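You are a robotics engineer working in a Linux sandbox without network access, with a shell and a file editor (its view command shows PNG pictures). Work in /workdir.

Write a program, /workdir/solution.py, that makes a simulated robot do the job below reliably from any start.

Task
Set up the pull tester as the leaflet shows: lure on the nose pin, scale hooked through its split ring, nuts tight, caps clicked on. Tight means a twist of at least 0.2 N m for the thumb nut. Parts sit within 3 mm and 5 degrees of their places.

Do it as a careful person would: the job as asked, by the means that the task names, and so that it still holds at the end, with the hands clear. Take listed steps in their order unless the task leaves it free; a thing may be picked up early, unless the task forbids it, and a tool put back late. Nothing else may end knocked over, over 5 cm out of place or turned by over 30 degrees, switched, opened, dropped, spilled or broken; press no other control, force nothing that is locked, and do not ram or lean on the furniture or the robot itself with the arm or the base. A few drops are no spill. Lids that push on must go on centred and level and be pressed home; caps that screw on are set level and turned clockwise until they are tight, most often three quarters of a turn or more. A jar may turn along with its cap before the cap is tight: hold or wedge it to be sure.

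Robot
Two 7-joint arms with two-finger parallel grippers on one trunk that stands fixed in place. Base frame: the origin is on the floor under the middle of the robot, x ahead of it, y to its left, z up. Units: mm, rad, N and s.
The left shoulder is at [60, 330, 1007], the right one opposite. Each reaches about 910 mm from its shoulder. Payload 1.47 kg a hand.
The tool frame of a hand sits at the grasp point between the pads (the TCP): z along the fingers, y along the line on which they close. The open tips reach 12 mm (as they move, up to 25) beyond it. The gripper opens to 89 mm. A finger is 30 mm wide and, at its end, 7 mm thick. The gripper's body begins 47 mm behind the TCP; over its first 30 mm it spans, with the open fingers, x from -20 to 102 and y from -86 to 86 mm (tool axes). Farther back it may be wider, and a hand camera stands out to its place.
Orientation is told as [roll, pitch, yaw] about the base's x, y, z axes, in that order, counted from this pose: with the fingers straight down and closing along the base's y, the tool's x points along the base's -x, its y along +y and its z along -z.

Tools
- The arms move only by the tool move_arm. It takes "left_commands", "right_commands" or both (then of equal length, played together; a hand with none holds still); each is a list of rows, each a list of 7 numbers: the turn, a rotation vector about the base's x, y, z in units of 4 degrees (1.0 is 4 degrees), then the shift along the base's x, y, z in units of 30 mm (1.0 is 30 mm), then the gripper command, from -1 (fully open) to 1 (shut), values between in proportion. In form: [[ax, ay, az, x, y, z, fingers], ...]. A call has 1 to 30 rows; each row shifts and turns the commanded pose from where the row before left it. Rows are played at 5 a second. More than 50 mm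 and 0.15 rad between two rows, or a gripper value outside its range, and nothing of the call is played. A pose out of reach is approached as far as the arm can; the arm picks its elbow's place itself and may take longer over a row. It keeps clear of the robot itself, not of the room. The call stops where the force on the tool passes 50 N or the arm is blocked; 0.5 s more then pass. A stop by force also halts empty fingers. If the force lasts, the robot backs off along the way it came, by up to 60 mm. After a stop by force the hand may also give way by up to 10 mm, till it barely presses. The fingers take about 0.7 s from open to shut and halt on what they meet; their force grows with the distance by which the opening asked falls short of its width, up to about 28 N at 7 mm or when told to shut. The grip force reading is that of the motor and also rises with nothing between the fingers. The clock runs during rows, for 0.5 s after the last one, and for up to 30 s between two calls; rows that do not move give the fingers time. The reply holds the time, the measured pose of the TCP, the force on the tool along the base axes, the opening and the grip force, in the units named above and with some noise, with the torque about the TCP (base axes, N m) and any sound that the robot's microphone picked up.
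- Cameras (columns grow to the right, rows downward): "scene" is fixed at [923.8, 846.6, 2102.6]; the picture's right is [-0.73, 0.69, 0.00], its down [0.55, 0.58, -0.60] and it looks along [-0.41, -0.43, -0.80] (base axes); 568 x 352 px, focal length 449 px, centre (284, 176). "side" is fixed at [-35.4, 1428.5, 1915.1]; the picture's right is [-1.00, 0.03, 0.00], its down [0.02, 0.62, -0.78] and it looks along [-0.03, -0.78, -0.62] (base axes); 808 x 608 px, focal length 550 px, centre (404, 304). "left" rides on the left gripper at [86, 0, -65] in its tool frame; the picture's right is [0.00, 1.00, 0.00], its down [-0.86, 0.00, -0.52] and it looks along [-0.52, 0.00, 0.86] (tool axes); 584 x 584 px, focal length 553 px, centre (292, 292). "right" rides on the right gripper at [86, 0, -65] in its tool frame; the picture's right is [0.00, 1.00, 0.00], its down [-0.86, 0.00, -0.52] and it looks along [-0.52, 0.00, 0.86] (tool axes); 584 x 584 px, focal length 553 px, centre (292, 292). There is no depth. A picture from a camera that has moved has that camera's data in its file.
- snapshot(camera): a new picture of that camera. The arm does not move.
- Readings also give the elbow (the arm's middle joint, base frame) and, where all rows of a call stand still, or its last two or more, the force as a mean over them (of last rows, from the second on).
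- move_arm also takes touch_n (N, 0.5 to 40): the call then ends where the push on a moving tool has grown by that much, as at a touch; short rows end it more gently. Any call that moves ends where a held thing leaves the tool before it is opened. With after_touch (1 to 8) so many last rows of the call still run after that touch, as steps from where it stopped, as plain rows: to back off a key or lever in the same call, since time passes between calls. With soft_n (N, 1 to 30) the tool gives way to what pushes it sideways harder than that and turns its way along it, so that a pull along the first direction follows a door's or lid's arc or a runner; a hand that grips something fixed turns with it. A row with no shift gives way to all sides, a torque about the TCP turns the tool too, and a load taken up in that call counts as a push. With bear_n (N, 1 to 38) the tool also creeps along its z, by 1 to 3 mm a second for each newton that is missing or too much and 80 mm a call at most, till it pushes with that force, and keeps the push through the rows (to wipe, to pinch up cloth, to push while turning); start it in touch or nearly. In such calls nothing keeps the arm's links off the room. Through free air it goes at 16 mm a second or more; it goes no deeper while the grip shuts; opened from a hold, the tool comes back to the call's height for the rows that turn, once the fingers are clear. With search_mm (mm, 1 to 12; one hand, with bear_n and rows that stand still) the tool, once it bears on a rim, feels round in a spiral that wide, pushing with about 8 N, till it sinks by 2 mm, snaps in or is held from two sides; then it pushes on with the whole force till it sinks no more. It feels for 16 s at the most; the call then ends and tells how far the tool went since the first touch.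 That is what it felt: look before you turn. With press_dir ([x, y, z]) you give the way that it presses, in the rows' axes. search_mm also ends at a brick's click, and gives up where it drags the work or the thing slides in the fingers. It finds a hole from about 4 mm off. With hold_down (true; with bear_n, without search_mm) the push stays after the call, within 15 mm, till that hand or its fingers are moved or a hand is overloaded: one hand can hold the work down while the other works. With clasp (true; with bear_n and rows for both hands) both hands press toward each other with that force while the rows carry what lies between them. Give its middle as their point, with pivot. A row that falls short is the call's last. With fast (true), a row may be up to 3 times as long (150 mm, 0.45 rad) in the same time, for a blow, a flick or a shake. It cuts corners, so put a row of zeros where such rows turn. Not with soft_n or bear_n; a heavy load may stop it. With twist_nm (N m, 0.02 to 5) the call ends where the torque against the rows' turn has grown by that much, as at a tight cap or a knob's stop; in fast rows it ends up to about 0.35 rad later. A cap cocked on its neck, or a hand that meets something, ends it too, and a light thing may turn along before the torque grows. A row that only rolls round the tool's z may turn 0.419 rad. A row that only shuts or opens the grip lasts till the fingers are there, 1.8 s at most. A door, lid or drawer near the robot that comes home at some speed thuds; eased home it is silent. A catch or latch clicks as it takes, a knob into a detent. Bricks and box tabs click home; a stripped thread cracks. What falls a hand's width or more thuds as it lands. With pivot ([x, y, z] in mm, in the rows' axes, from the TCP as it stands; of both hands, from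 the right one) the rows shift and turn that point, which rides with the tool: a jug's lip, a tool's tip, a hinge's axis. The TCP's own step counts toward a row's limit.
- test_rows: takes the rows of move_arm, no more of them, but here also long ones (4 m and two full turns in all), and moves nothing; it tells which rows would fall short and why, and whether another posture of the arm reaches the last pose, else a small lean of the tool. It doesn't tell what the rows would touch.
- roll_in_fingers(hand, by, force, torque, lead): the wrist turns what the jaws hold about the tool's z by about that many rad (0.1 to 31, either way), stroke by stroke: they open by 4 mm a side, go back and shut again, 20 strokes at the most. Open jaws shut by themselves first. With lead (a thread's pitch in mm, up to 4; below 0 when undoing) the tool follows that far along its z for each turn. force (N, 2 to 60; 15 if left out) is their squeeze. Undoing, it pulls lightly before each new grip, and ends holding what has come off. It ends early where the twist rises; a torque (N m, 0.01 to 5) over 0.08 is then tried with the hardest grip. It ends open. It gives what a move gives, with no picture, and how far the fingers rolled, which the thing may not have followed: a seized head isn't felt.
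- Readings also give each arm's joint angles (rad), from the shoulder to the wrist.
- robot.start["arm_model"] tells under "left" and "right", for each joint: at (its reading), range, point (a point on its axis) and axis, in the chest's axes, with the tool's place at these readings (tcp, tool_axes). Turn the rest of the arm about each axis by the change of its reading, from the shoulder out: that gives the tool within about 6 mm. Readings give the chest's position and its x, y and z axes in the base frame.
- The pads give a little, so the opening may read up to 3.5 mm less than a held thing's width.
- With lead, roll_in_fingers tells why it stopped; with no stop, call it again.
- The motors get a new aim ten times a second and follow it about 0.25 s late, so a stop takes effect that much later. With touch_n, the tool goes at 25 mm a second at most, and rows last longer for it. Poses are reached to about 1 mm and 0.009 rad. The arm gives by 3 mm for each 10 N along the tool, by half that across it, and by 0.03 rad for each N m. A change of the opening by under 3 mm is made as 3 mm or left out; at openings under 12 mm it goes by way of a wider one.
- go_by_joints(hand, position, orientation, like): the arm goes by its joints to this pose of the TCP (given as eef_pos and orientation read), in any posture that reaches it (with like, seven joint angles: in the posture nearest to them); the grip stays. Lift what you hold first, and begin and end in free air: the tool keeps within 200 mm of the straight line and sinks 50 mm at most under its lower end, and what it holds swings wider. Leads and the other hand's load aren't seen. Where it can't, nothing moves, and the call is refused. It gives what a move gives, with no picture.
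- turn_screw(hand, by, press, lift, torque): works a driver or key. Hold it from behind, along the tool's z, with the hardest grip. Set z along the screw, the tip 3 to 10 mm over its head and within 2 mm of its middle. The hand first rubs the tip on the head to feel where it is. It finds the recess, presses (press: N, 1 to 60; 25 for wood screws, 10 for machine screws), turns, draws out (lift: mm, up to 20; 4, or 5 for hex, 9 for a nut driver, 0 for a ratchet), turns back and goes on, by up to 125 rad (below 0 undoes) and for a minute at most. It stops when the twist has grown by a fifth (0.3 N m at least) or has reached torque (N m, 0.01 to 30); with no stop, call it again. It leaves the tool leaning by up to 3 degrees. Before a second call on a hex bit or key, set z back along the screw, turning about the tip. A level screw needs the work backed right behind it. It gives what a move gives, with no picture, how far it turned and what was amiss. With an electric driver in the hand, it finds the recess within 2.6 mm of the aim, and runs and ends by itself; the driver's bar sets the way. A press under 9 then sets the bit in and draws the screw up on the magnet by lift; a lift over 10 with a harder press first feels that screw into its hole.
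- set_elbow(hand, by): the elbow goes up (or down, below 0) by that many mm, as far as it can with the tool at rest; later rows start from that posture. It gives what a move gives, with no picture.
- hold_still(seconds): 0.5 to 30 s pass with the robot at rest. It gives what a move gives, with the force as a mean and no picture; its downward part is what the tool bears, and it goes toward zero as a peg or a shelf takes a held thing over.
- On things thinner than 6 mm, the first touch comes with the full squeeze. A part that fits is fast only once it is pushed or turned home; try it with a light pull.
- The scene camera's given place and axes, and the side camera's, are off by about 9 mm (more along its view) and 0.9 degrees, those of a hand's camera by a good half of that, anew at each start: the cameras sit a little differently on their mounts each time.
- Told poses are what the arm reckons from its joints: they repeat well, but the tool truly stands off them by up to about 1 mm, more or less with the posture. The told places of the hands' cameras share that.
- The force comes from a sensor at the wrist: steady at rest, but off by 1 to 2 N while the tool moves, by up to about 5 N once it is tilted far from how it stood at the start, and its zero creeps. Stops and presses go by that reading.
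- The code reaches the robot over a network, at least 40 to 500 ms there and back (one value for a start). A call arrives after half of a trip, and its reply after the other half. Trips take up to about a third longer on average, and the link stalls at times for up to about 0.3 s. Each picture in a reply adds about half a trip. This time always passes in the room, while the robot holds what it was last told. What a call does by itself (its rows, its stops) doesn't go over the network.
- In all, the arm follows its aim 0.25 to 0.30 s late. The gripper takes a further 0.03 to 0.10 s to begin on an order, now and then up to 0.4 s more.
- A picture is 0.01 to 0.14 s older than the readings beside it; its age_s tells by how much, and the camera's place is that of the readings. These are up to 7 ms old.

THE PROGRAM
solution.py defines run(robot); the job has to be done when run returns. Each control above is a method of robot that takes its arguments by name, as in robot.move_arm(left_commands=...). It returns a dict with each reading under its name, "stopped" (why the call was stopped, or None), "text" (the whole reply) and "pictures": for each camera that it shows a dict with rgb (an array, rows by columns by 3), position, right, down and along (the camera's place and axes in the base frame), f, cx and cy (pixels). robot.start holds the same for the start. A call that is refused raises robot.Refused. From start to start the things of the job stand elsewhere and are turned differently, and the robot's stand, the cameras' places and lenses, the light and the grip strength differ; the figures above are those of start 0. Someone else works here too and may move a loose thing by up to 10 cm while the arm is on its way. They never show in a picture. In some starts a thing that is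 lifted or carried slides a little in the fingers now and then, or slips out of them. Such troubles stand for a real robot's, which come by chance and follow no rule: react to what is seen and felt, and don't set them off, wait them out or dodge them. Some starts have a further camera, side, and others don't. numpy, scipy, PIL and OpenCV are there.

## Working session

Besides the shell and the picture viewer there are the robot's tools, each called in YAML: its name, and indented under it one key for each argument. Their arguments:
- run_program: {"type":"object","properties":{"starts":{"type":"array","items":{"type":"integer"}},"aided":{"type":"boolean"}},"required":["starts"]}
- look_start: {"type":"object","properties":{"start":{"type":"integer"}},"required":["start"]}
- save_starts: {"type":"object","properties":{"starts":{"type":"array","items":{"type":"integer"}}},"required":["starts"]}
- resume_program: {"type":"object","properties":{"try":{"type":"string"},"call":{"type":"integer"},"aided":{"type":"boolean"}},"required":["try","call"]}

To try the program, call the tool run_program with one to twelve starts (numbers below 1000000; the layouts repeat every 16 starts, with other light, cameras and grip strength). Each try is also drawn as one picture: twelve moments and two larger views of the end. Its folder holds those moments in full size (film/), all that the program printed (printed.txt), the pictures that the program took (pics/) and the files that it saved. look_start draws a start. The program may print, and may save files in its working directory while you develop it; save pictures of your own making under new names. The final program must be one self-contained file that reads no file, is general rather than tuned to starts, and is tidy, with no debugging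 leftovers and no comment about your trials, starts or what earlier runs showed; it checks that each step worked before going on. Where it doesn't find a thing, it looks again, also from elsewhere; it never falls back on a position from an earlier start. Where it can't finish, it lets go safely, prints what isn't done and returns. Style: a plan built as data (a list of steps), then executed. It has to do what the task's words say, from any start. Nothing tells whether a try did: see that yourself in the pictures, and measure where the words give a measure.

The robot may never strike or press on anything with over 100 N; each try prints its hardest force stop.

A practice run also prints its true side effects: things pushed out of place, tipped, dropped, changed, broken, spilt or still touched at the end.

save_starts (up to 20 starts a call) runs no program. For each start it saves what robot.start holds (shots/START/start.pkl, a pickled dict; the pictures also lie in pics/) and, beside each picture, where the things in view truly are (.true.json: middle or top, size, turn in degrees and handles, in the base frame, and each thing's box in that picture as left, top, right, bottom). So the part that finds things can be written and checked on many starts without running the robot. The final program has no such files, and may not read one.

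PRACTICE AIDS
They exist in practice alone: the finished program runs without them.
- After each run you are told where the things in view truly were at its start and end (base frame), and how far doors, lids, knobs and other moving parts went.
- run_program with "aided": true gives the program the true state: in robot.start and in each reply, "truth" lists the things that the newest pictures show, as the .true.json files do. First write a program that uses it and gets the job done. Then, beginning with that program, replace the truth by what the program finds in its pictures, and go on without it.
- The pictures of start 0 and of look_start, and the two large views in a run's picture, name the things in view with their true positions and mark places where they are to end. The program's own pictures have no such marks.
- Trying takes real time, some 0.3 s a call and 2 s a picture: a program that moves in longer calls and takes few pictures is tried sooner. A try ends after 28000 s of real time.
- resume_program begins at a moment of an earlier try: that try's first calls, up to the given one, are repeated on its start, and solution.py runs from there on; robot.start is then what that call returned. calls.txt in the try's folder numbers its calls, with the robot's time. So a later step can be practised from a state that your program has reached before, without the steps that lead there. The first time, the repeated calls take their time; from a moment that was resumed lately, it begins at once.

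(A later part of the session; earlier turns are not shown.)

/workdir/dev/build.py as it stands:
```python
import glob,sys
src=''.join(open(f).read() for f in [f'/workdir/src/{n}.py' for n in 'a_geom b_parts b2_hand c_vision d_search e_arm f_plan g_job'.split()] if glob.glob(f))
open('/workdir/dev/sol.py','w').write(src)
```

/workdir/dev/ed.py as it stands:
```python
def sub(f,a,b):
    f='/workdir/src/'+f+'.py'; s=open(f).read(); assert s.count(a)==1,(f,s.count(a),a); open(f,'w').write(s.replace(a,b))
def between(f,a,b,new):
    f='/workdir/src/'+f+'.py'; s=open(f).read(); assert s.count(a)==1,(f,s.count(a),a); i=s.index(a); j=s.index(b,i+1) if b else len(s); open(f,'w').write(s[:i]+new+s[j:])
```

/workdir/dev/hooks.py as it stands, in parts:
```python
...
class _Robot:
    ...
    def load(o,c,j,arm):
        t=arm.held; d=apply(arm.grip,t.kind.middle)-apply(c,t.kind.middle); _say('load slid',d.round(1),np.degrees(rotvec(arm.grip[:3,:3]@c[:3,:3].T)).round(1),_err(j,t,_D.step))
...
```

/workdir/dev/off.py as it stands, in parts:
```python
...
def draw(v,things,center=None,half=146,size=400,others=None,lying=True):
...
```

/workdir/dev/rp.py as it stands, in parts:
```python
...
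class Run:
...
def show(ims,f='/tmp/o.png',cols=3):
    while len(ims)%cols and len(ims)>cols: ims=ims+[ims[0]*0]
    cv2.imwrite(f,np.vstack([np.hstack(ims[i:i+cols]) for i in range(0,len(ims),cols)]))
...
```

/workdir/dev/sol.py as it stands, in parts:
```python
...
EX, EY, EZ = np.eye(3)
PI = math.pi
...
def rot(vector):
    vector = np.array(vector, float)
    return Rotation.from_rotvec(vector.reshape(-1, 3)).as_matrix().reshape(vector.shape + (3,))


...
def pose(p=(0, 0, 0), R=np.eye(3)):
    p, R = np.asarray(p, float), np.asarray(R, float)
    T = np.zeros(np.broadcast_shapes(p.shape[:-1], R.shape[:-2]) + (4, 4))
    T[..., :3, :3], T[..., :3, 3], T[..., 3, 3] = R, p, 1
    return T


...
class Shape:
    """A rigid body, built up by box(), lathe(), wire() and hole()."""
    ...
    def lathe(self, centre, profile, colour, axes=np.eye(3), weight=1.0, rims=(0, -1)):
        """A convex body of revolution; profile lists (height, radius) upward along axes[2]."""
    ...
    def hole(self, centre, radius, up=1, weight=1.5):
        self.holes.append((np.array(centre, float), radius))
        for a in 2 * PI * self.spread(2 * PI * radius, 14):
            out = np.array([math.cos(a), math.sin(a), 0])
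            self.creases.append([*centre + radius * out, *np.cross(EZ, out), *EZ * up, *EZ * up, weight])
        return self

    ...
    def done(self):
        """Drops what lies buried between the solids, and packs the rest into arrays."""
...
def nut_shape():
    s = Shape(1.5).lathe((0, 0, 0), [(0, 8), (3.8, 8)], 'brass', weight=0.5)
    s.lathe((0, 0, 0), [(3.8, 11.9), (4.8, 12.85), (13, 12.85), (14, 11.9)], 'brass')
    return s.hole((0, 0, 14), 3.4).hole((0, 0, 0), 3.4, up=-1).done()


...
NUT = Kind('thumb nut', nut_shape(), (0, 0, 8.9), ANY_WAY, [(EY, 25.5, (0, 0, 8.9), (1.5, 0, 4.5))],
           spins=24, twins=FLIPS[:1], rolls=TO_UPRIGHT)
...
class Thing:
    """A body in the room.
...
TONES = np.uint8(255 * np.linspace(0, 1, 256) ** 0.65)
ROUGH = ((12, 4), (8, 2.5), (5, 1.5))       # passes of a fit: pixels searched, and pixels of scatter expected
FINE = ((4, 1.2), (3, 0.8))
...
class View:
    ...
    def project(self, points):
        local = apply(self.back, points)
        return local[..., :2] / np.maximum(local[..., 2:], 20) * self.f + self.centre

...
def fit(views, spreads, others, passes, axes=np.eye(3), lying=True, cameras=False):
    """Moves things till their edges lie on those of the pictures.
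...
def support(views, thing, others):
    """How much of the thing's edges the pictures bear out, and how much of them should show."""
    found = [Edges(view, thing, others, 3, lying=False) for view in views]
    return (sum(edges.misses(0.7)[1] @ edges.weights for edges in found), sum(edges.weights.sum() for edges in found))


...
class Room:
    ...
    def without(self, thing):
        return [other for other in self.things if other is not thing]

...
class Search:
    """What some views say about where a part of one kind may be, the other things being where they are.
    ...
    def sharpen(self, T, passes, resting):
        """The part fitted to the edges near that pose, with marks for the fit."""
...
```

```bash
cd /workdir && cat src/c_vision.py && grep -n "def draw\|def over" -A14 dev/off.py | head -60
```

```text
# ---------------------------------------------------------------------------
# Pictures, and fitting shapes to their edges
# ---------------------------------------------------------------------------

CAMERA = pose((86.3, 0, -65), np.stack([EY, -unit([0.8565, 0, 0.516]), unit([-0.516, 0, 0.8565])], 1))
TONES = np.uint8(255 * np.linspace(0, 1, 256) ** 0.65)
ROUGH = ((12, 4), (8, 2.5), (5, 1.5))       # passes of a fit: pixels searched, and pixels of scatter expected
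FINE = ((4, 1.2), (3, 0.8))


class Lens:
    """What the pictures have told of one hand: how its camera sits, how far the arm stands off its readings,
    and what colour the grey board has for it."""

    def __init__(self):
        self.mount, self.shift, self.grey = np.zeros(6), np.zeros(3), None
        self.matrix, self.vector = 0.002 * np.eye(6), np.zeros(6)

    def tool(self, picture, tcp):
        """The tool's pose for a picture. The camera's told place is steadier than the last reading of the TCP,
        but off it by two fixed amounts, one of which turns with the tool."""
        left, _, right = np.linalg.svd(np.stack([picture[key] for key in ('right', 'down', 'along')], 1))
        T = pose(picture['position'], left @ right) @ inv(CAMERA)
        rows = np.hstack([T[:3, :3], np.eye(3)])
        self.matrix += rows.T @ rows
        self.vector += rows.T @ (T[:3, 3] - tcp)
        return shifted(T, -rows @ np.linalg.solve(self.matrix, self.vector))


class View:
    """A hand camera's picture."""

    def __init__(self, picture, lens, tool, opening):
        self.told = tool @ CAMERA
        self.lens, self.own, self.hand = lens, np.zeros(6), finger_shape(round(float(opening)))
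        self.f, self.centre = picture['f'], np.array([picture['cx'], picture['cy']]) - 0.5
        rgb = np.ascontiguousarray(picture['rgb'], np.uint8)
        self.size = np.array(rgb.shape[1::-1])
        self.tones = cv2.GaussianBlur(TONES[rgb], (0, 0), 0.8)
        self.small = cv2.resize(rgb, None, fx=0.5, fy=0.5, interpolation=cv2.INTER_AREA)
        self.locate()

    def locate(self):
        self.T = stepped(stepped(shifted(self.told, self.lens.shift), self.lens.mount), self.own)
        self.eye, self.back = self.T[:3, 3], inv(self.T)
        self.tool = shifted(self.told, self.lens.shift) @ inv(CAMERA)

    def project(self, points):
        local = apply(self.back, points)
        return local[..., :2] / np.maximum(local[..., 2:], 20) * self.f + self.centre

    def inside(self, pixels, margin=0):
        return ((pixels > margin) & (pixels < self.size - 1 - margin)).all(-1)

    def hidden(self, points, things):
        hidden, rays = np.zeros(len(points), bool), unit(points - self.eye)
        for shape, T in [(self.hand, self.tool)] + [(thing.shape, thing.T) for thing in things]:
            toward = T[:3, 3] - self.eye
            near = np.flatnonzero((rays @ toward) ** 2 > toward @ toward - shape.radius ** 2)
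            if len(near):
                hidden[near] |= shape.hides(-toward @ T[:3, :3], (points[near] - T[:3, 3]) @ T[:3, :3])
        return hidden

    def cover(self, solids, T, grow):
        """Where these solids lie in the small picture."""
        mask = np.zeros(self.small.shape[:2], np.uint8)
        for corners, _ in solids:
            outline = np.clip(self.project(apply(T, corners)) / 2, -4000, 4000).astype(np.int32)
            cv2.fillConvexPoly(mask, cv2.convexHull(outline), 1)
        return cv2.dilate(mask, np.ones((2 * grow + 1,) * 2, np.uint8)) > 0

    def fingers(self, grow):
        return self.cover(self.hand.solids, self.tool, grow)


class Edges:
    """The steps in a picture's colour that lie near the edges of a thing."""

    def __init__(self, view, thing, others, reach, lying=True):
        points, tangents, weights = thing.shape.edges(apply(inv(thing.T), view.eye))
        placed = apply(thing.T, points)
        if lying:
            weights = weights * np.where(placed[:, 2] < apply(thing.T, thing.shape.hull)[:, 2].min() + 1.2, 0.15, 1)
        keep = np.flatnonzero((weights > 0) & view.inside(view.project(placed), reach + 3))
        keep = keep[~view.hidden(placed[keep], [thing] + [other for other in others if other is not thing])]
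        self.view, self.thing, self.points, self.weights = view, thing, points[keep], weights[keep]
        self.pixels = view.project(placed[keep])
        along = unit(view.project(apply(thing.T, points[keep] + 0.1 * tangents[keep])) - self.pixels)
        self.normals = along[:, ::-1] * [1, -1]
        self.places = self.strengths = np.zeros((0, 4))
        if len(keep):
            self.scan(along, reach)

    def scan(self, along, reach):
        steps = np.arange(-reach - 1, reach + 1.1, 0.5)
        lines = self.pixels[:, None] + self.normals[:, None] * steps[:, None]
        profile = sum(cv2.remap(self.view.tones, np.float32(lines + along[:, None] * aside), None,
                                cv2.INTER_CUBIC).astype(np.float32) for aside in (-1.5, 0, 1.5)) / 3
        slope = norm(profile[:, 3:] - profile[:, :-3]) / 1.5
        peaks = slope[:, 1:-1] * ((slope[:, 1:-1] > slope[:, :-2]) & (slope[:, 1:-1] >= slope[:, 2:]))
        rows, best = np.arange(len(lines))[:, None], np.argsort(-peaks, 1)[:, :4]
        before, top, after = (slope[rows, best + i] for i in range(3))
        between = np.clip((before - after) / np.minimum(before - 2 * top + after, -1e-6), -1, 1)
        self.places = steps[best + 2] + 0.25 + 0.25 * between
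        strengths = np.maximum(peaks[rows, best] - 1.5, 0)
        self.strengths = strengths / (strengths + 6)

    def misses(self, scatter):
        """For each point: by how many pixels the picture's edge lies off it, and how sure that edge is."""
        moved = self.view.project(apply(self.thing.T, self.points)) - self.pixels
        misses = self.places - (moved * self.normals).sum(1)[:, None]
        fits = self.strengths * np.exp(-0.5 * (misses / scatter) ** 2)
        total = fits.sum(1)
        return (fits * misses).sum(1) / (total + 1e-9), (fits * self.strengths).sum(1) / (total + 0.08)

    def slopes(self):
        """The points, and the pixels by which each moves across its edge for a mm along the base's axes."""
        placed, T = apply(self.thing.T, self.points), self.view.T
        local = apply(inv(T), placed)
        inward = -(self.normals * local[:, :2]).sum(1) / local[:, 2]
        return placed, np.column_stack([self.normals, inward]) * (self.view.f / local[:, 2:]) @ T[:3, :3].T


def fit(views, spreads, others, passes, axes=np.eye(3), lying=True, cameras=False):
    """Moves things till their edges lie on those of the pictures.

    spreads tells for each thing how far it may be off: mm along and rad about `axes`.
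    With `cameras`, the lenses and the place of each view are corrected too."""
    blocks = dict(spreads)
    moved = {thing: np.zeros(6) for thing in spreads}
    for view in views if cameras else ():
        blocks.update({view: [0.35] * 3 + [0.001] * 3, (view.lens, 'mount'): [7] * 3 + [0.015] * 3,
                       (view.lens, 'shift'): [0.8] * 3})
        moved.update({view: view.own, (view.lens, 'mount'): view.lens.mount, (view.lens, 'shift'): view.lens.shift})
    ends = np.cumsum([len(spread) for spread in blocks.values()])
    columns = {key: np.arange(end - len(blocks[key]), end) for key, end in zip(blocks, ends)}
    spread = np.concatenate(list(blocks.values())).astype(float)
    for reach, scatter in passes:
        found = [Edges(view, thing, others, reach, lying) for view in views for thing in spreads]
        for _ in range(3):
            matrix = np.eye(len(spread))
            vector = -np.concatenate([moved[key] for key in blocks]) / spread
            for edges in found:
                view, thing = edges.view, edges.thing
                misses, sure = edges.misses(scatter)
                points, slopes = edges.slopes()
                rows = {thing: np.hstack([slopes @ axes, np.cross(points - thing.middle, slopes) @ axes])}
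                if cameras:
                    R, arms = view.T[:3, :3], points - view.eye
                    rows[view] = rows[view.lens, 'mount'] = -np.hstack([slopes @ R, np.cross(arms, slopes) @ R])
                    rows[view.lens, 'shift'] = -slopes
                used = np.concatenate([columns[key] for key in rows])
                jacobian = np.hstack(list(rows.values())) * spread[used]
                weights = sure * edges.weights
                weights = weights / math.sqrt(1 + weights.sum() / 10) / max(0.6, scatter / 2) ** 2
                matrix[np.ix_(used, used)] += jacobian.T @ (jacobian * weights[:, None])
                vector[used] += jacobian.T @ (weights * misses)
            change = np.linalg.solve(matrix, vector) * spread
            for key in blocks:
                moved[key] += change[columns[key]]
            for thing in spreads:
                step = change[columns[thing]]
                thing.T = shifted(turned(thing.T, axes @ step[3:], thing.middle), axes @ step[:3])
            for view in views if cameras else ():
                view.locate()


def register(view, things, reach=24):
    """Turns a view till the edges of these things lie on those of its picture, however far off they were."""
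    found = [Edges(view, thing, things, 3) for thing in things]
    pixels, normals, weights = (np.concatenate([getattr(edges, name) for edges in found])
                                for name in ('pixels', 'normals', 'weights'))
    if (weights > 0.5).sum() < 100:
        return
    down, right = np.gradient(np.float32(cv2.resize(view.tones, view.small.shape[1::-1])), axis=(0, 1))
    ways, (u, v) = np.rint(np.arctan2(normals[:, 1], normals[:, 0]) * 8 / PI) % 8, (pixels / 2).astype(int).T
    score = 0
    for way in range(8):
        slope = norm(right * math.cos(way * PI / 8) + down * math.sin(way * PI / 8))
        strength, marks = slope / (slope + 8), np.zeros(slope.shape, np.float32)
        np.add.at(marks, (v, u), weights * (ways == way))
        strength = cv2.GaussianBlur(strength, (0, 0), 1.2) - cv2.GaussianBlur(strength, (0, 0), 5)
        score += cv2.matchTemplate(np.pad(strength, reach), marks, cv2.TM_CCORR)
    v, u = 2 * (np.array(np.unravel_index(score.argmax(), score.shape)) - reach) / view.f
    view.own[3:5] += (v, -u)
    view.locate()


def calibrate(views, things, passes, rounds):
    """Fits these level things and the cameras to each other, till the cameras stay as they are."""
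    for _ in range(rounds):
        before = np.array([view.lens.mount for view in views])
        for view in views:
            register(view, things)
        fit(views, dict.fromkeys(things, [6, 6, 3, 1e-4, 1e-4, 0.03]), things, passes, cameras=True)
        if np.abs(before - [view.lens.mount for view in views]).max() < 0.3:
            break


def support(views, thing, others):
    """How much of the thing's edges the pictures bear out, and how much of them should show."""
    found = [Edges(view, thing, others, 3, lying=False) for view in views]
    return (sum(edges.misses(0.7)[1] @ edges.weights for edges in found), sum(edges.weights.sum() for edges in found))
22:def draw(v,things,center=None,half=146,size=400,others=None,lying=True):
23-    im=TONES[v.rgb][...,::-1].copy(); zoom=size/2/half
24-    c=np.array([291.5,291.5]) if center is None else v.project(np.array(center,float))
25-    M=np.array([[zoom,0,zoom*(half-c[0])],[0,zoom,zoom*(half-c[1])]],float)
26-    out=cv2.warpAffine(im,M,(size,size),flags=cv2.INTER_CUBIC if zoom>1 else cv2.INTER_AREA)
27-    for th in things:
28-        e=Edges(v,th,others or things,3,lying)
29-        for uv,s in zip(e.pixels@M[:,:2].T+M[:,2],e.misses(.7)[1]): cv2.circle(out,tuple(int(x) for x in uv*16),10,(0,255,0) if s>.2 else (255,0,255),-1,cv2.LINE_AA,4)
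30-    return out
```

```bash
cd /workdir && ./dev/x 300 <<'EOF'
r=Run('022_start119',470)
ims=[]
for n in (332,338,363,389):
    e,j,V,t=r.load('refit',n)
    tr=[x for x in V[-1].truth if x['name']=='thumb nut']; print(n,[(x['centre'],x['tilt']) for x in tr])
    c=np.array(min(tr,key=lambda x:abs(x['centre'][0]-673))['centre'],float)
    for v in V[-2:]:
        p=v.project(c).astype(int); im=v.rgb[max(p[1]-55,0):p[1]+55,max(p[0]-55,0):p[0]+55]; ims.append(cv2.resize(im[...,::-1],(330,330),interpolation=cv2.INTER_CUBIC))
    s=Search(NUT,V,j.room,j.room.without(t))
    Tt=pose(c+7*EZ,rot(PI*EX)); Tu=pose(c-7*EZ)
    for nm,T in (('flipped',Tt),('upright',Tu)):
        for rest in (False,True):
            th=s.sharpen(T,ROUGH[1:]+FINE,rest); print('  ',nm,rest,cmp(th),'odds %.2f borne %.2f merit %.1f'%(th.odds,th.borne,th.merit),np.round(support(V,th,s.others),1))
show(ims,cols=4)
EOF
```

```text
332 [([737.0, 150.0, 809.0], 0), ([673.0, 220.0, 771.0], 180)]
   flipped False thumb nut at [673.2 219.3 772.1] tilt 177.4 /180 err [ 0.2 -0.7  1.1] dyaw 0 odds 1.30 borne 0.52 merit 28.9 [160.7 310.4]
   flipped True thumb nut at [673.  219.3 771.7] tilt 180.0 /180 err [-0.  -0.7  0.7] dyaw 0 odds 1.30 borne 0.51 merit 31.7 [159.6 310.5]
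   upright False thumb nut at [672.4 218.2 770.9] tilt 13.2 /180 err [-0.6 -1.8 -0.1] dyaw 0 BAD odds 1.33 borne 0.61 merit 35.4 [152.3 251. ]
   upright True thumb nut at [672.8 218.9 770.8] tilt 0.0 /180 err [-0.2 -1.1 -0.2] dyaw 0 BAD odds 1.18 borne 0.56 merit 33.5 [139. 249.]
338 [([737.0, 150.0, 809.0], 0), ([673.0, 220.0, 771.0], 180)]
   flipped False thumb nut at [673.9 219.6 770.4] tilt 172.4 /180 err [ 0.9 -0.4 -0.6] dyaw 0 BAD odds 1.29 borne 0.39 merit 13.2 [ 80.9 207.3]
   flipped True thumb nut at [673.  219.5 770.6] tilt 180.0 /180 err [-0.  -0.5 -0.4] dyaw 0 odds 1.30 borne 0.40 merit 19.8 [ 83.8 207.4]
   upright False thumb nut at [672.9 219.6 768.3] tilt 8.5 /180 err [-0.1 -0.4 -2.7] dyaw 0 BAD odds 1.30 borne 0.54 merit 24.4 [ 89. 166.]
   upright True thumb nut at [672.9 219.5 770.5] tilt 0.0 /180 err [-0.1 -0.5 -0.5] dyaw 0 BAD odds 1.21 borne 0.41 merit 20.5 [ 67.7 166. ]
363 [([737.0, 150.0, 809.0], 0), ([674.0, 150.0, 809.0], 180)]
   flipped False thumb nut at [673.6 150.7 810.9] tilt 178.6 /180 err [-0.4  0.7  1.9] dyaw 0 odds 1.61 borne 0.42 merit 21.6 [ 95.8 207.3]
   flipped True thumb nut at [674.4 149.2 819.5] tilt 176.5 /180 err [ 0.4 -0.8 10.5] dyaw 0 BAD odds 1.46 borne 0.10 merit -11.5 [ 60.5 207.4]
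   upright False thumb nut at [673.3 151.  807.9] tilt 11.9 /180 err [-0.7  1.  -1.1] dyaw 0 BAD odds 1.56 borne 0.54 merit 28.4 [ 91.3 166. ]
   upright True thumb nut at [674.2 151.2 821.3] tilt 0.0 /180 err [ 0.2  1.2 12.3] dyaw 0 BAD odds 1.07 borne -0.09 merit -24.5 [ 34.2 166. ]
389 [([737.0, 150.0, 809.0], 0), ([674.0, 150.0, 809.0], 180)]
   flipped False thumb nut at [673.3 149.7 811.1] tilt 178.6 /180 err [-0.7 -0.3  2.1] dyaw 0 BAD odds 1.56 borne 0.39 merit 17.8 [ 92.2 207.3]
   flipped True thumb nut at [673.4 150.6 822.2] tilt 173.9 /180 err [-0.6  0.6 13.2] dyaw 0 BAD odds 0.83 borne 0.11 merit -16.3 [ 54.6 207.3]
   upright False thumb nut at [673.3 149.6 808.2] tilt 10.1 /180 err [-0.7 -0.4 -0.8] dyaw 0 BAD odds 1.62 borne 0.51 merit 27.0 [ 96.7 166. ]
   upright True thumb nut at [674.  150.3 821.4] tilt 0.0 /180 err [-0.   0.3 12.4] dyaw 0 BAD odds 0.87 borne -0.02 merit -19.9 [ 44.3 166. ]
```

View /tmp/o.png

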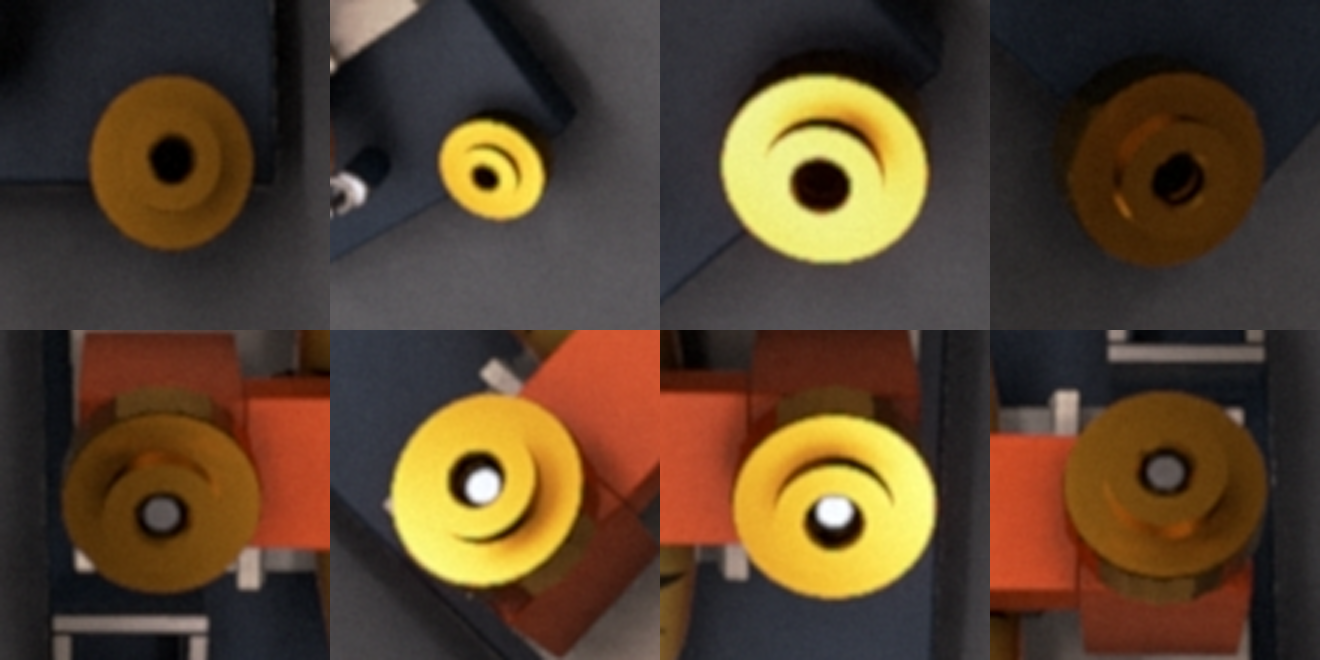

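```bash
cd /workdir && sed -n '/^class Shape/,$p' src/a_geom.py && ./dev/x 300 <<'EOF'
r=Run('022_start119',470)
ims=[]
for n in (338,363,389):
    e,j,V,t=r.load('refit',n)
    tr=[x for x in V[-1].truth if x['name']=='thumb nut']
    c=np.array(min(tr,key=lambda x:abs(x['centre'][0]-673))['centre'],float)
    s=Search(NUT,V,j.room,j.room.without(t))
    th=Thing(NUT,pose(c+7*EZ,rot(PI*EX))); fit(V,{th:[2,2,2,.001,.001,.01]},s.others,ROUGH[2:]+FINE); print(cmp(th))
    for v in V[-2:]: ims.append(draw(v,[th],c,half=48,size=420,others=s.others+[th],lying=False))
show(ims,cols=3)
EOF
```

```text
class Shape:
    """A rigid body, built up by box(), lathe(), wire() and hole()."""

    def __init__(self, step=2.0):
        self.step = step
        self.solids = []      # corners, planes
        self.creases = []     # point, tangent, both faces' normals, weight
        self.rounds = []      # centre, two half axes, axis, taper, weight
        self.patches = []     # (point, normal, area), colour
        self.holes = []

    def spread(self, length, least=1, step=None):
        n = max(least, int(length / (step or self.step) + 0.61))
        return (np.arange(n) + 0.5) / n

    def solid(self, corners):
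        planes = ConvexHull(corners).equations
        planes = planes[np.unique(planes.round(3) + 0.0, axis=0, return_index=True)[1]]
        self.solids.append((np.array(corners, float), planes))

    def box(self, xs, ys, zs, colour, weight=1.0, bevel=0.0):
        low, high = np.sort(np.array([xs, ys, zs], float), axis=1).T
        size, mid, axes = high - low, (high + low) / 2, np.eye(3)
        self.solid(list(itertools.product(*zip(low, high))))
        for i in range(3):
            j, k = (i + 1) % 3, (i + 2) % 3
            for a, b in itertools.product((-1, 1), repeat=2):
                line = mid + axes[j] * a * (size[j] / 2 - bevel) + axes[k] * b * (size[k] / 2 - bevel)
                for t in self.spread(size[i] - 2 - 2 * bevel) - 0.5:
                    p = line + axes[i] * t * (size[i] - 2 - 2 * bevel)
                    if bevel:
                        self.rounds.append([*p, *axes[j] * bevel, *axes[k] * bevel, *axes[i], 0, weight])
                    else:
                        self.creases.append([*p, *axes[i], *axes[j] * a, *axes[k] * b, weight])
            us, vs = (self.spread(size[m], 1, 2 * self.step) - 0.5 for m in (j, k))
            for a, u, v in itertools.product((-1, 1), us, vs):
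                p = mid + size * (axes[i] * a / 2 + axes[j] * u + axes[k] * v)
                self.patches.append(([*p, *axes[i] * a, size[j] * size[k] / len(us) / len(vs)], colour))
        return self

    def lathe(self, centre, profile, colour, axes=np.eye(3), weight=1.0, rims=(0, -1)):
        """A convex body of revolution; profile lists (height, radius) upward along axes[2]."""
        profile, centre = np.array(profile, float), np.array(centre, float)
        u, v, w = np.array(axes, float)
        sides = np.arange(12) * PI / 6
        self.solid([centre + w * h + r * (u * math.cos(a) + v * math.sin(a))
                    for h, r in profile for a in sides])
        closed = np.vstack([[profile[0, 0], 0], profile, [profile[-1, 0], 0]])
        slopes = np.diff(closed, axis=0)

        def normal(i, a):
            return unit(slopes[i, 0] * (u / (u @ u) * math.cos(a) + v / (v @ v) * math.sin(a))
                        - slopes[i, 1] * w)

        for i, (dh, dr) in enumerate(slopes):
            length = math.hypot(dh, dr)
            if dh > 0:
                for h, r in closed[i] + self.spread(length)[:, None] * slopes[i]:
                    self.rounds.append([*centre + w * h, *u * r, *v * r, *w, dr / dh / r, weight])
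            ts = self.spread(length, 1, 1.5 * self.step)
            for h, r in closed[i] + ts[:, None] * slopes[i]:
                turns = 2 * PI * self.spread(2 * PI * r, 4, 2 * self.step)
                for a in turns:
                    p = centre + w * h + r * (u * math.cos(a) + v * math.sin(a))
                    area = length / len(ts) * PI * r * (norm(u) + norm(v)) / len(turns)
                    self.patches.append(([*p, *normal(i, a), area], colour))
        for i in np.array(rims, int) % len(profile):
            h, r = profile[i]
            for a in 2 * PI * self.spread(2 * PI * r, 10):
                p = centre + w * h + r * (u * math.cos(a) + v * math.sin(a))
                self.creases.append([*p, *unit(v * math.cos(a) - u * math.sin(a)),
                                     *normal(i, a), *normal(i + 1, a), weight])
        return self

    def tent(self, depth, width, height, colour):
        """A folded sheet standing along y; only the foot of its -x face is drawn in detail."""
        self.solid([(x, y, z) for y in (-width, width) for x, z in ((-depth, 0), (0, height), (depth, 0))])
        up = unit([depth, 0, height])
        out, foot, slope = np.cross(up, EY), -depth * EX, math.hypot(depth, height)
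        for y in (2 * self.spread(2 * width) - 1) * width:
            self.creases.append([*foot + y * EY + 2 * up, *EY, *out, *out, 1])
        for s in self.spread(slope) * slope:
            self.creases += [[*foot + y * EY + s * up, *up, *out, *out, 1] for y in (-width, width)]
            for y in (2 * self.spread(2 * width) - 1) * width:
                self.patches.append(([*foot + y * EY + s * up, *out, self.step ** 2], colour))
        return self

    def line(self, x, ys, z, weight):
        """The edge of a stripe along y, printed on a level face."""
        for y in ys[0] + self.spread(ys[1] - ys[0]) * (ys[1] - ys[0]):
            self.creases.append([x, y, z, *EY, *EZ, *EZ, weight])
        return self

    def paint(self, where, colour):
        self.patches = [(patch, colour if where(patch) else old) for patch, old in self.patches]

    def stress(self, where, weight):
        self.creases = [[*crease[:-1], weight] if where(crease) else crease for crease in self.creases]

    def wire(self, points, radius, weight=1.0):
        points = np.array(points, float)
            R = rot(swing(EZ, b - a)).T
            for t in self.spread(norm(b - a)):
                self.rounds.append([*a + t * (b - a), *R[0] * radius, *R[1] * radius, *R[2], 0, weight])
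        return self

    def ring(self, centre, radius, thickness, weight=1.0):
        turns = np.linspace(0, 2 * PI, 25)
        return self.wire([np.add(centre, radius * np.array([math.cos(a), math.sin(a), 0]))
                          for a in turns], thickness / 2, weight)

    def hole(self, centre, radius, up=1, weight=1.5):
        self.holes.append((np.array(centre, float), radius))
        for a in 2 * PI * self.spread(2 * PI * radius, 14):
            out = np.array([math.cos(a), math.sin(a), 0])
            self.creases.append([*centre + radius * out, *np.cross(EZ, out), *EZ * up, *EZ * up, weight])
        return self

    def depth(self, points):
        """Each point's distance from each solid, below zero inside it."""
        return np.maximum.reduceat(points @ self.planes[:, :3].T + self.planes[:, 3], self.firsts, axis=-1)

    def done(self):
        """Drops what lies buried between the solids, and packs the rest into arrays."""
        self.planes = np.vstack([planes for _, planes in self.solids])
        self.firsts = np.cumsum([0] + [len(planes) for _, planes in self.solids[:-1]])

        def buried(points):
            return self.depth(points).min(-1) < 0

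        creases = np.array(self.creases).reshape(-1, 13)
        p, one, two = creases[:, :3], creases[:, 6:9] * 0.1, creases[:, 9:12] * 0.1
        a, b, outside = buried(p + one - two), buried(p - one + two), buried(p + one + two)
        creases[outside, 12] *= 0.1
        self.creases = creases[(norm(one - two) == 0) | ~((a & b) | ((a | b) & ~outside))]
        self.rounds = np.array(self.rounds).reshape(-1, 14)
        self.to_round = np.linalg.inv(self.rounds[:, 3:12].reshape(-1, 3, 3))
        patches = np.array([patch for patch, _ in self.patches])
        colours = np.array([colour for _, colour in self.patches], object)
        for centre, radius in self.holes:
            colours[norm(patches[:, :3] - centre) < radius * 0.8] = 'any'
        free = ~buried(patches[:, :3] + 0.6 * patches[:, 3:6])
        self.patches, self.colours = patches[free], colours[free]
        self.points = np.vstack([corners for corners, _ in self.solids] + [self.rounds[:, :3]])
        self.hull = self.points[ConvexHull(self.points).vertices]
        self.radius = norm(self.hull).max()
        self.cloud = np.vstack([self.points, self.creases[:, :3], self.patches[:, :3]])
        self.skin = np.vstack([thinned(self.hull, 5), thinned(self.cloud, 14)])
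        return self

    def hides(self, eye, points):
        """Which points the shape hides from the eye, all in its own frame."""
        height = points @ self.planes[:, :3].T + self.planes[:, 3] + 0.15
        rate = unit(eye - points) @ self.planes[:, :3].T
        cross = -height / np.where(np.abs(rate) < 1e-9, 1e-9, rate)
        enter = np.maximum.reduceat(np.where(rate < -1e-9, cross, 0.5), self.firsts, axis=1)
        leave = np.minimum.reduceat(np.where(rate < -1e-9, 1e9, cross), self.firsts, axis=1)
        return ((leave > np.maximum(enter, 0.5)) & (enter < norm(eye - points)[:, None])).any(1)

    def edges(self, eye):
        """Points, tangents and weights of the edges that may show; eye in the shape's frame."""
        c, r = self.creases, self.rounds
        rays = unit(eye - c[:, :3])
        facing = np.stack([(c[:, 6:9] * rays).sum(1), (c[:, 9:12] * rays).sum(1)])
        flat = dot(c[:, 6:9], c[:, 9:12]) > 0.99
        shown = np.clip((facing.max(0) - 0.08) / np.where(flat, 0.35, 0.04), 0, 1)
        points, tangents, weights = [c[:, :3]], [c[:, 3:6]], [c[:, 12] * shown]
        local = np.einsum('ni,nij->nj', eye - r[:, :3], self.to_round)
        cosine = (1 + r[:, 12] * local[:, 2]) / np.hypot(local[:, 0], local[:, 1])
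        for side in (-1, 1):
            a = np.arctan2(local[:, 1], local[:, 0]) + side * np.arccos(np.clip(cosine, -1, 1))
            out = r[:, 3:6] * np.cos(a)[:, None] + r[:, 6:9] * np.sin(a)[:, None]
            points.append(r[:, :3] + out)
            tangents.append(unit(r[:, 9:12] + r[:, 12:13] * out))
            weights.append(r[:, 13] * (np.abs(cosine) < 0.97))
        return np.vstack(points), np.vstack(tangents), np.concatenate(weights)
thumb nut at [673.1 219.6 770.8] tilt 180.0 /180 err [ 0.1 -0.4 -0.2] dyaw 0
thumb nut at [673.7 150.6 810.8] tilt 180.0 /180 err [-0.3  0.6  1.8] dyaw 0
thumb nut at [673.6 149.8 810.8] tilt 180.0 /180 err [-0.4 -0.2  1.8] dyaw 0
```

View /tmp/o.png

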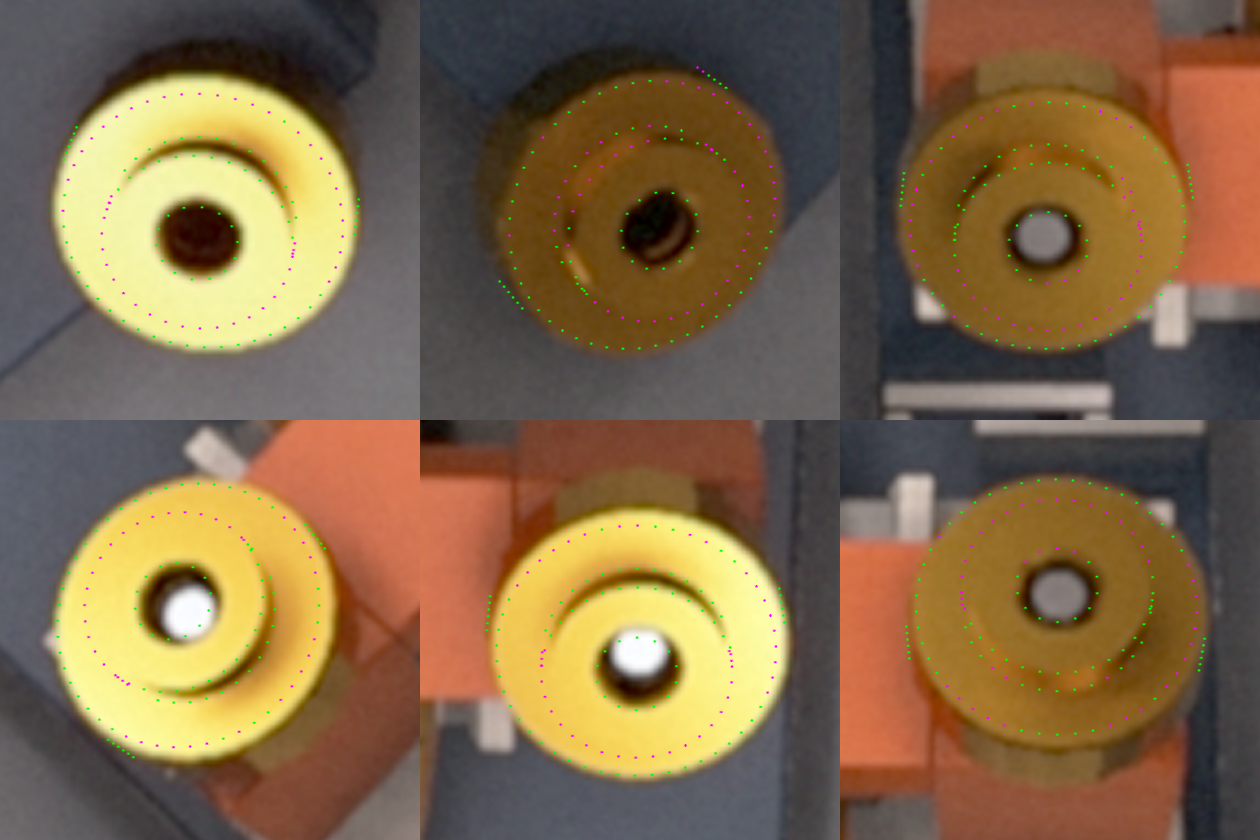

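```bash
cd /workdir && ./dev/x 400 <<'EOF'
r=Run('022_start119',760)
cases=[]
for e in r.E:
    if e['what']=='refit' and 330<e['state']['n']<740:
        n=e['state']['n']
        e,j,V,t=r.load('refit',n)
        if t.kind is not NUT: continue
        tr=[x for x in V[-1].truth if x['name']=='thumb nut' and x['tilt']==180]
        if tr: cases.append((V,np.array(tr[0]['centre'],float),j.room.without(t)))
print(len(cases))
def shape(ru,hb,rb,rh):
    s = Shape(1.5).lathe((0, 0, 0), [(0, rb), (hb, rb)], 'brass', weight=0.5)
    s.lathe((0, 0, 0), [(hb, ru), (hb+1, 12.85), (13, 12.85), (14, 11.9)], 'brass')
    return s.hole((0, 0, 14), 3.4).hole((0, 0, 0), rh, up=-1).done()
def sc(p):
    sh=shape(*p); tot=[];dz=[]
    for V,c,o in cases[::2]:
        th=Thing(NUT,pose(c+7*EZ,rot(PI*EX))); th.shape=sh
        fit(V,{th:[2,2,2,.001,.001,.01]},o,ROUGH[2:]+FINE); b,d=support(V,th,o); tot.append((b,d)); dz.append(th.T[2,3]-7-c[2])
    b,d=np.mean(tot,0); return b,d,np.mean(dz)
p=[12.6,3.8,8,3.4]
for it in range(2):
  for i,vals in enumerate(([12.3,12.6,12.85,13.0],[3,3.5,4,4.5,5],[7,7.4,7.7,8,8.3],[3.0,3.2,3.4,3.6])):
    res=[]
    for v in vals:
        q=list(p); q[i]=v; b,d,dz=sc(q); res.append((b/d,v)); print(q,'%.1f %.1f %.3f dz %.2f'%(b,d,b/d,dz))
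    p[i]=max(res)[1]
EOF
```

```text
18
[12.3, 3.8, 8, 3.4] 131.0 223.9 0.585 dz 0.64
[12.6, 3.8, 8, 3.4] 144.1 229.1 0.629 dz 0.38
[12.85, 3.8, 8, 3.4] 144.2 231.5 0.623 dz 0.16
[13.0, 3.8, 8, 3.4] 141.5 233.4 0.606 dz 0.04
[12.6, 3, 8, 3.4] 142.8 227.0 0.629 dz -0.23
[12.6, 3.5, 8, 3.4] 143.7 227.0 0.633 dz 0.16
[12.6, 4, 8, 3.4] 141.5 224.9 0.629 dz 0.54
[12.6, 4.5, 8, 3.4] 140.6 224.9 0.625 dz 0.97
[12.6, 5, 8, 3.4] 138.5 224.9 0.616 dz 1.45
[12.6, 3.5, 7, 3.4] 142.6 221.6 0.644 dz 0.08
[12.6, 3.5, 7.4, 3.4] 145.5 223.7 0.650 dz 0.16
[12.6, 3.5, 7.7, 3.4] 144.7 224.8 0.644 dz 0.19
[12.6, 3.5, 8, 3.4] 143.7 227.0 0.633 dz 0.16
[12.6, 3.5, 8.3, 3.4] 142.7 228.1 0.625 dz 0.10
[12.6, 3.5, 7.4, 3.0] 142.2 223.7 0.636 dz 0.32
[12.6, 3.5, 7.4, 3.2] 144.5 223.7 0.646 dz 0.25
[12.6, 3.5, 7.4, 3.4] 145.5 223.7 0.650 dz 0.16
[12.6, 3.5, 7.4, 3.6] 146.5 226.9 0.645 dz 0.12
[12.3, 3.5, 7.4, 3.4] 132.9 218.5 0.608 dz 0.35
[12.6, 3.5, 7.4, 3.4] 145.5 223.7 0.650 dz 0.16
[12.85, 3.5, 7.4, 3.4] 144.5 226.1 0.639 dz -0.03
[13.0, 3.5, 7.4, 3.4] 141.1 228.0 0.619 dz -0.14
[12.6, 3, 7.4, 3.4] 144.2 223.7 0.644 dz -0.18
[12.6, 3.5, 7.4, 3.4] 145.5 223.7 0.650 dz 0.16
[12.6, 4, 7.4, 3.4] 143.3 221.6 0.647 dz 0.52
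[12.6, 4.5, 7.4, 3.4] 141.6 221.6 0.639 dz 0.90
[12.6, 5, 7.4, 3.4] 138.7 221.6 0.626 dz 1.32
[12.6, 3.5, 7, 3.4] 142.6 221.6 0.644 dz 0.08
[12.6, 3.5, 7.4, 3.4] 145.5 223.7 0.650 dz 0.16
[12.6, 3.5, 7.7, 3.4] 144.7 224.8 0.644 dz 0.19
[12.6, 3.5, 8, 3.4] 143.7 227.0 0.633 dz 0.16
[12.6, 3.5, 8.3, 3.4] 142.7 228.1 0.625 dz 0.10
[12.6, 3.5, 7.4, 3.0] 142.2 223.7 0.636 dz 0.32
[12.6, 3.5, 7.4, 3.2] 144.5 223.7 0.646 dz 0.25
[12.6, 3.5, 7.4, 3.4] 145.5 223.7 0.650 dz 0.16
[12.6, 3.5, 7.4, 3.6] 146.5 226.9 0.645 dz 0.12
```

```bash
cd /workdir/dev && python3 - <<'EOF'
from ed import *
sub('b_parts',"[(0, 8), (3.8, 8)]","[(0, 7.4), (3.5, 7.4)]")
sub('b_parts',"[(3.8, 11.9), (4.8, 12.85), (13, 12.85), (14, 11.9)]","[(3.5, 12.65), (4.5, 12.85), (13, 12.85), (14, 11.9)]")
EOF
cd /workdir && python3 dev/build.py && grep -n "def nut_shape" -A4 dev/sol.py && cat /tmp/a.py dev/refit_set.py; ./dev/x 300 <<'EOF'
r=Run('022_start119',965)
ims=[]
for n in (811,818,833,846,896,937):
    e,j,V,t=r.load('refit',n)
    tr=[x for x in V[-1].truth if x['name']=='thumb nut' and x['centre'][2]<800]; print(n,[(x['centre'],x['tilt']) for x in tr])
    c=np.array(tr[0]['centre'],float) if tr else np.array([718,110,776.])
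    for v in V[-2:]:
        p=v.project(c).astype(int); im=np.pad(v.rgb,((100,100),(100,100),(0,0)))[p[1]+10:p[1]+190,p[0]+10:p[0]+190]; ims.append(cv2.resize(TONES[im][...,::-1],(330,330),interpolation=cv2.INTER_CUBIC))
show(ims,cols=4)
EOF
```

```text
356:def nut_shape():
357-    s = Shape(1.5).lathe((0, 0, 0), [(0, 7.4), (3.5, 7.4)], 'brass', weight=0.5)
358-    s.lathe((0, 0, 0), [(3.5, 12.65), (4.5, 12.85), (13, 12.85), (14, 11.9)], 'brass')
359-    return s.hole((0, 0, 14), 3.4).hole((0, 0, 0), 3.4, up=-1).done()
360-
import sys; sys.path.insert(0,'/workdir/dev')
from refit_set import *
runs=[os.path.basename(p) for p in sorted(glob.glob('/workdir/runs/'+sys.argv[1])) if os.path.exists(p+'/events.pkl')]
main(runs,sys.argv[2:])
from rp import *
import multiprocessing as mp
def load(r,run,e):
    j=r.job(e); f='/tmp/cal_%s.pkl'%run
    if os.path.exists(f) and run.startswith('013'):
        lens,table=pickle.load(open(f,'rb'))
        for a,l in zip(j.arms,lens): a.lens=l
        dz=table-j.room.table
        for t in j.room.things: t.T[2,3]+=dz
        j.room.table=table
    V=[r.view(n) for n in e['views']]
    D.truth=list({(t['name'],tuple(t['centre'])):t for v in V for t in v.truth}.values())
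    return j,V
def one(run,kinds=None,upto=10**9):
    r=Run(run,upto); out=[]; last=None
    for e in r.E:
        if e['what']!='refit': continue
        first=e['state']['n']!=last; last=e['state']['n']
        if kinds and e['state']['things'][e['thing']][0] not in kinds: continue
        j,V=load(r,run,e); t=j.room.things[e['thing']]; m,h=e['args']
        there=[x for x in D.truth if NAMES.get(x['name']) is t.kind and np.abs(x['centre']-m)[:2].max()<h[0]]
        ok=j.refit(t,V,m,h); s=cmp(t) if ok else 'LOST '+t.kind.name+' '+str(m.round())
        bad=('BAD' in s) or (not ok and there)
        out.append((run,last,first,t.kind.name,bool(bad),s,None,bool(there)))
    return out
def main(runs,kinds=None,all=False):
    with mp.Pool(2) as p: R=sum(p.starmap(one,[(r,kinds,520 if r=='014_start39' else 10**9) for r in runs],1),[])
    pickle.dump(R,open('/tmp/refits.pkl','wb'))
    for run,n,first,k,bad,s,q,there in R:
        if bad or all: print(run[:3],run[9:],n,'*' if first else ' ',s,q and np.round(q,2))
    print(len(R),'cases',sum(x[4] for x in R if x[2]),'bad of the first',sum(x[4] for x in R if not x[2]),'bad of the others')
R13=['013_start%d'%i for i in (8,14,5,12,0,11)]
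R14=['014_start%d'%i for i in (46,36,35,33,34,41,39,13)]
811 [([718.0, 110.0, 776.0], 60)]
818 [([718.0, 110.0, 776.0], 60)]
833 [([718.0, 110.0, 776.0], 60)]
846 [([718.0, 110.0, 776.0], 60)]
896 [([715.0, 106.0, 776.0], 90)]
937 [([715.0, 106.0, 776.0], 90)]
```

View /tmp/o.png

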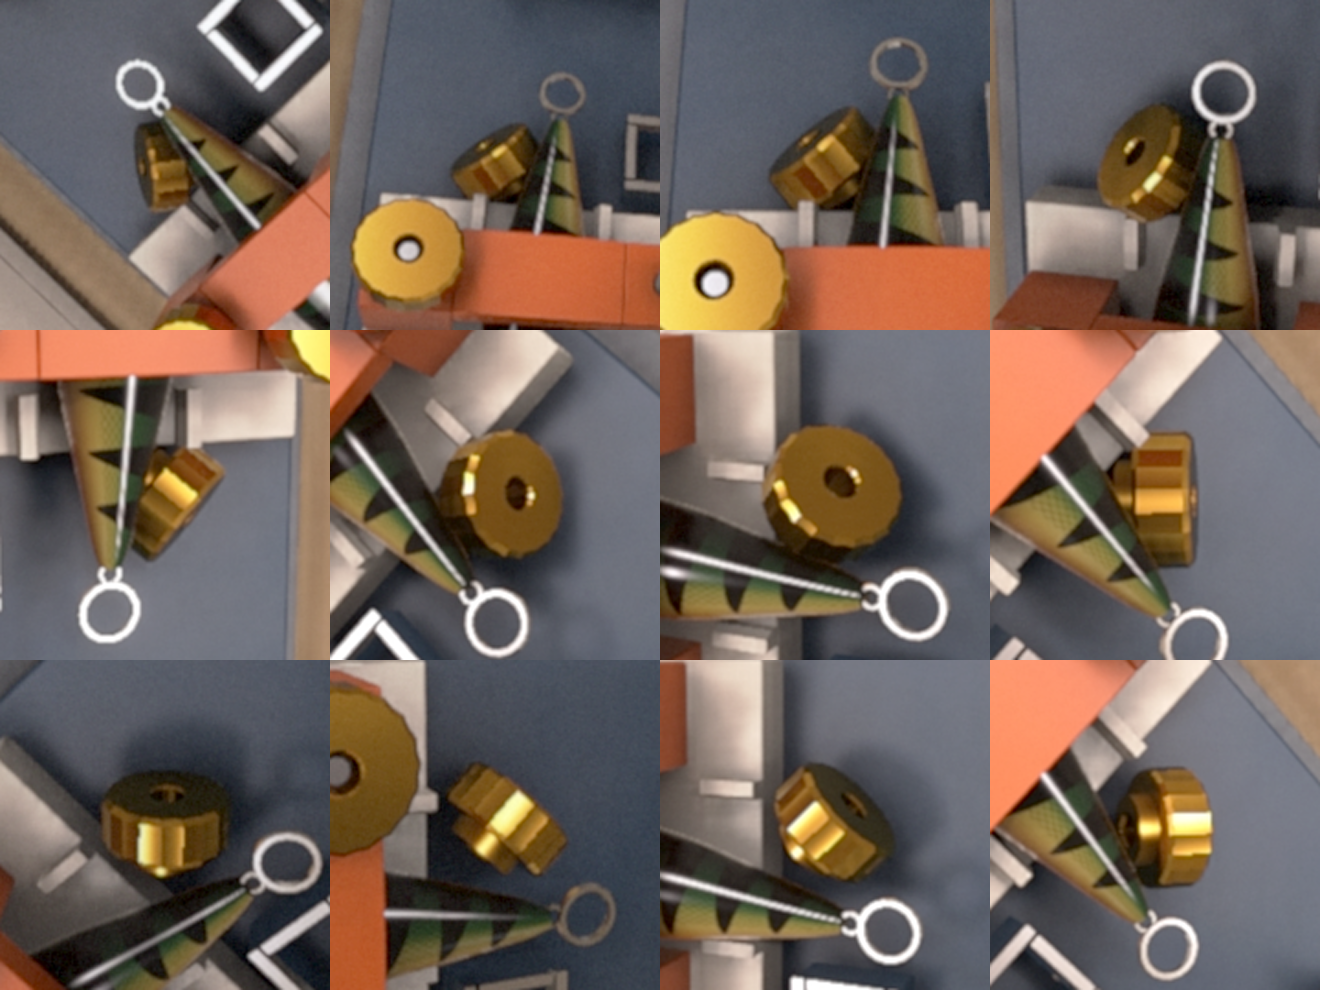

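```bash
cd /workdir && time timeout 560 python3 /tmp/a.py '022_*' 'thumb nut' | cut -c1-160
```

```text
022 119 568 * thumb nut at [673.2 149.  809.1] tilt 175.3 /180 err [ 0.2 -1.   0.1] dyaw 0 BAD None
022 119 811 * thumb nut at [711.8 111.8 797.5] tilt 110.0 /60 err [-6.2  1.8 21.5] dyaw 0 BAD None
022 119 818 * thumb nut at [711.4 116.9 801.4] tilt 70.5 /60 err [-6.6  6.9 25.4] dyaw 0 BAD None
022 119 846 * LOST thumb nut [721. 107. 777.] None
022 119 896 * thumb nut at [717.6 110.1 795.2] tilt 88.8 /90 err [ 2.6  4.1 19.2] dyaw 0 BAD None
022 119 899 * LOST thumb nut [722. 108. 774.] None
022 119 937 * thumb nut at [710.7 109.8 791.4] tilt 151.5 /90 err [-4.3  3.8 15.4] dyaw 0 BAD None
022 119 950 * thumb nut at [707.3 118.4 800.8] tilt 97.5 /90 err [-7.7 12.4 24.8] dyaw 0 BAD None
79 cases 8 bad of the first 0 bad of the others
real	2m48.875s
user	3m34.326s
sys	0m3.442s
```

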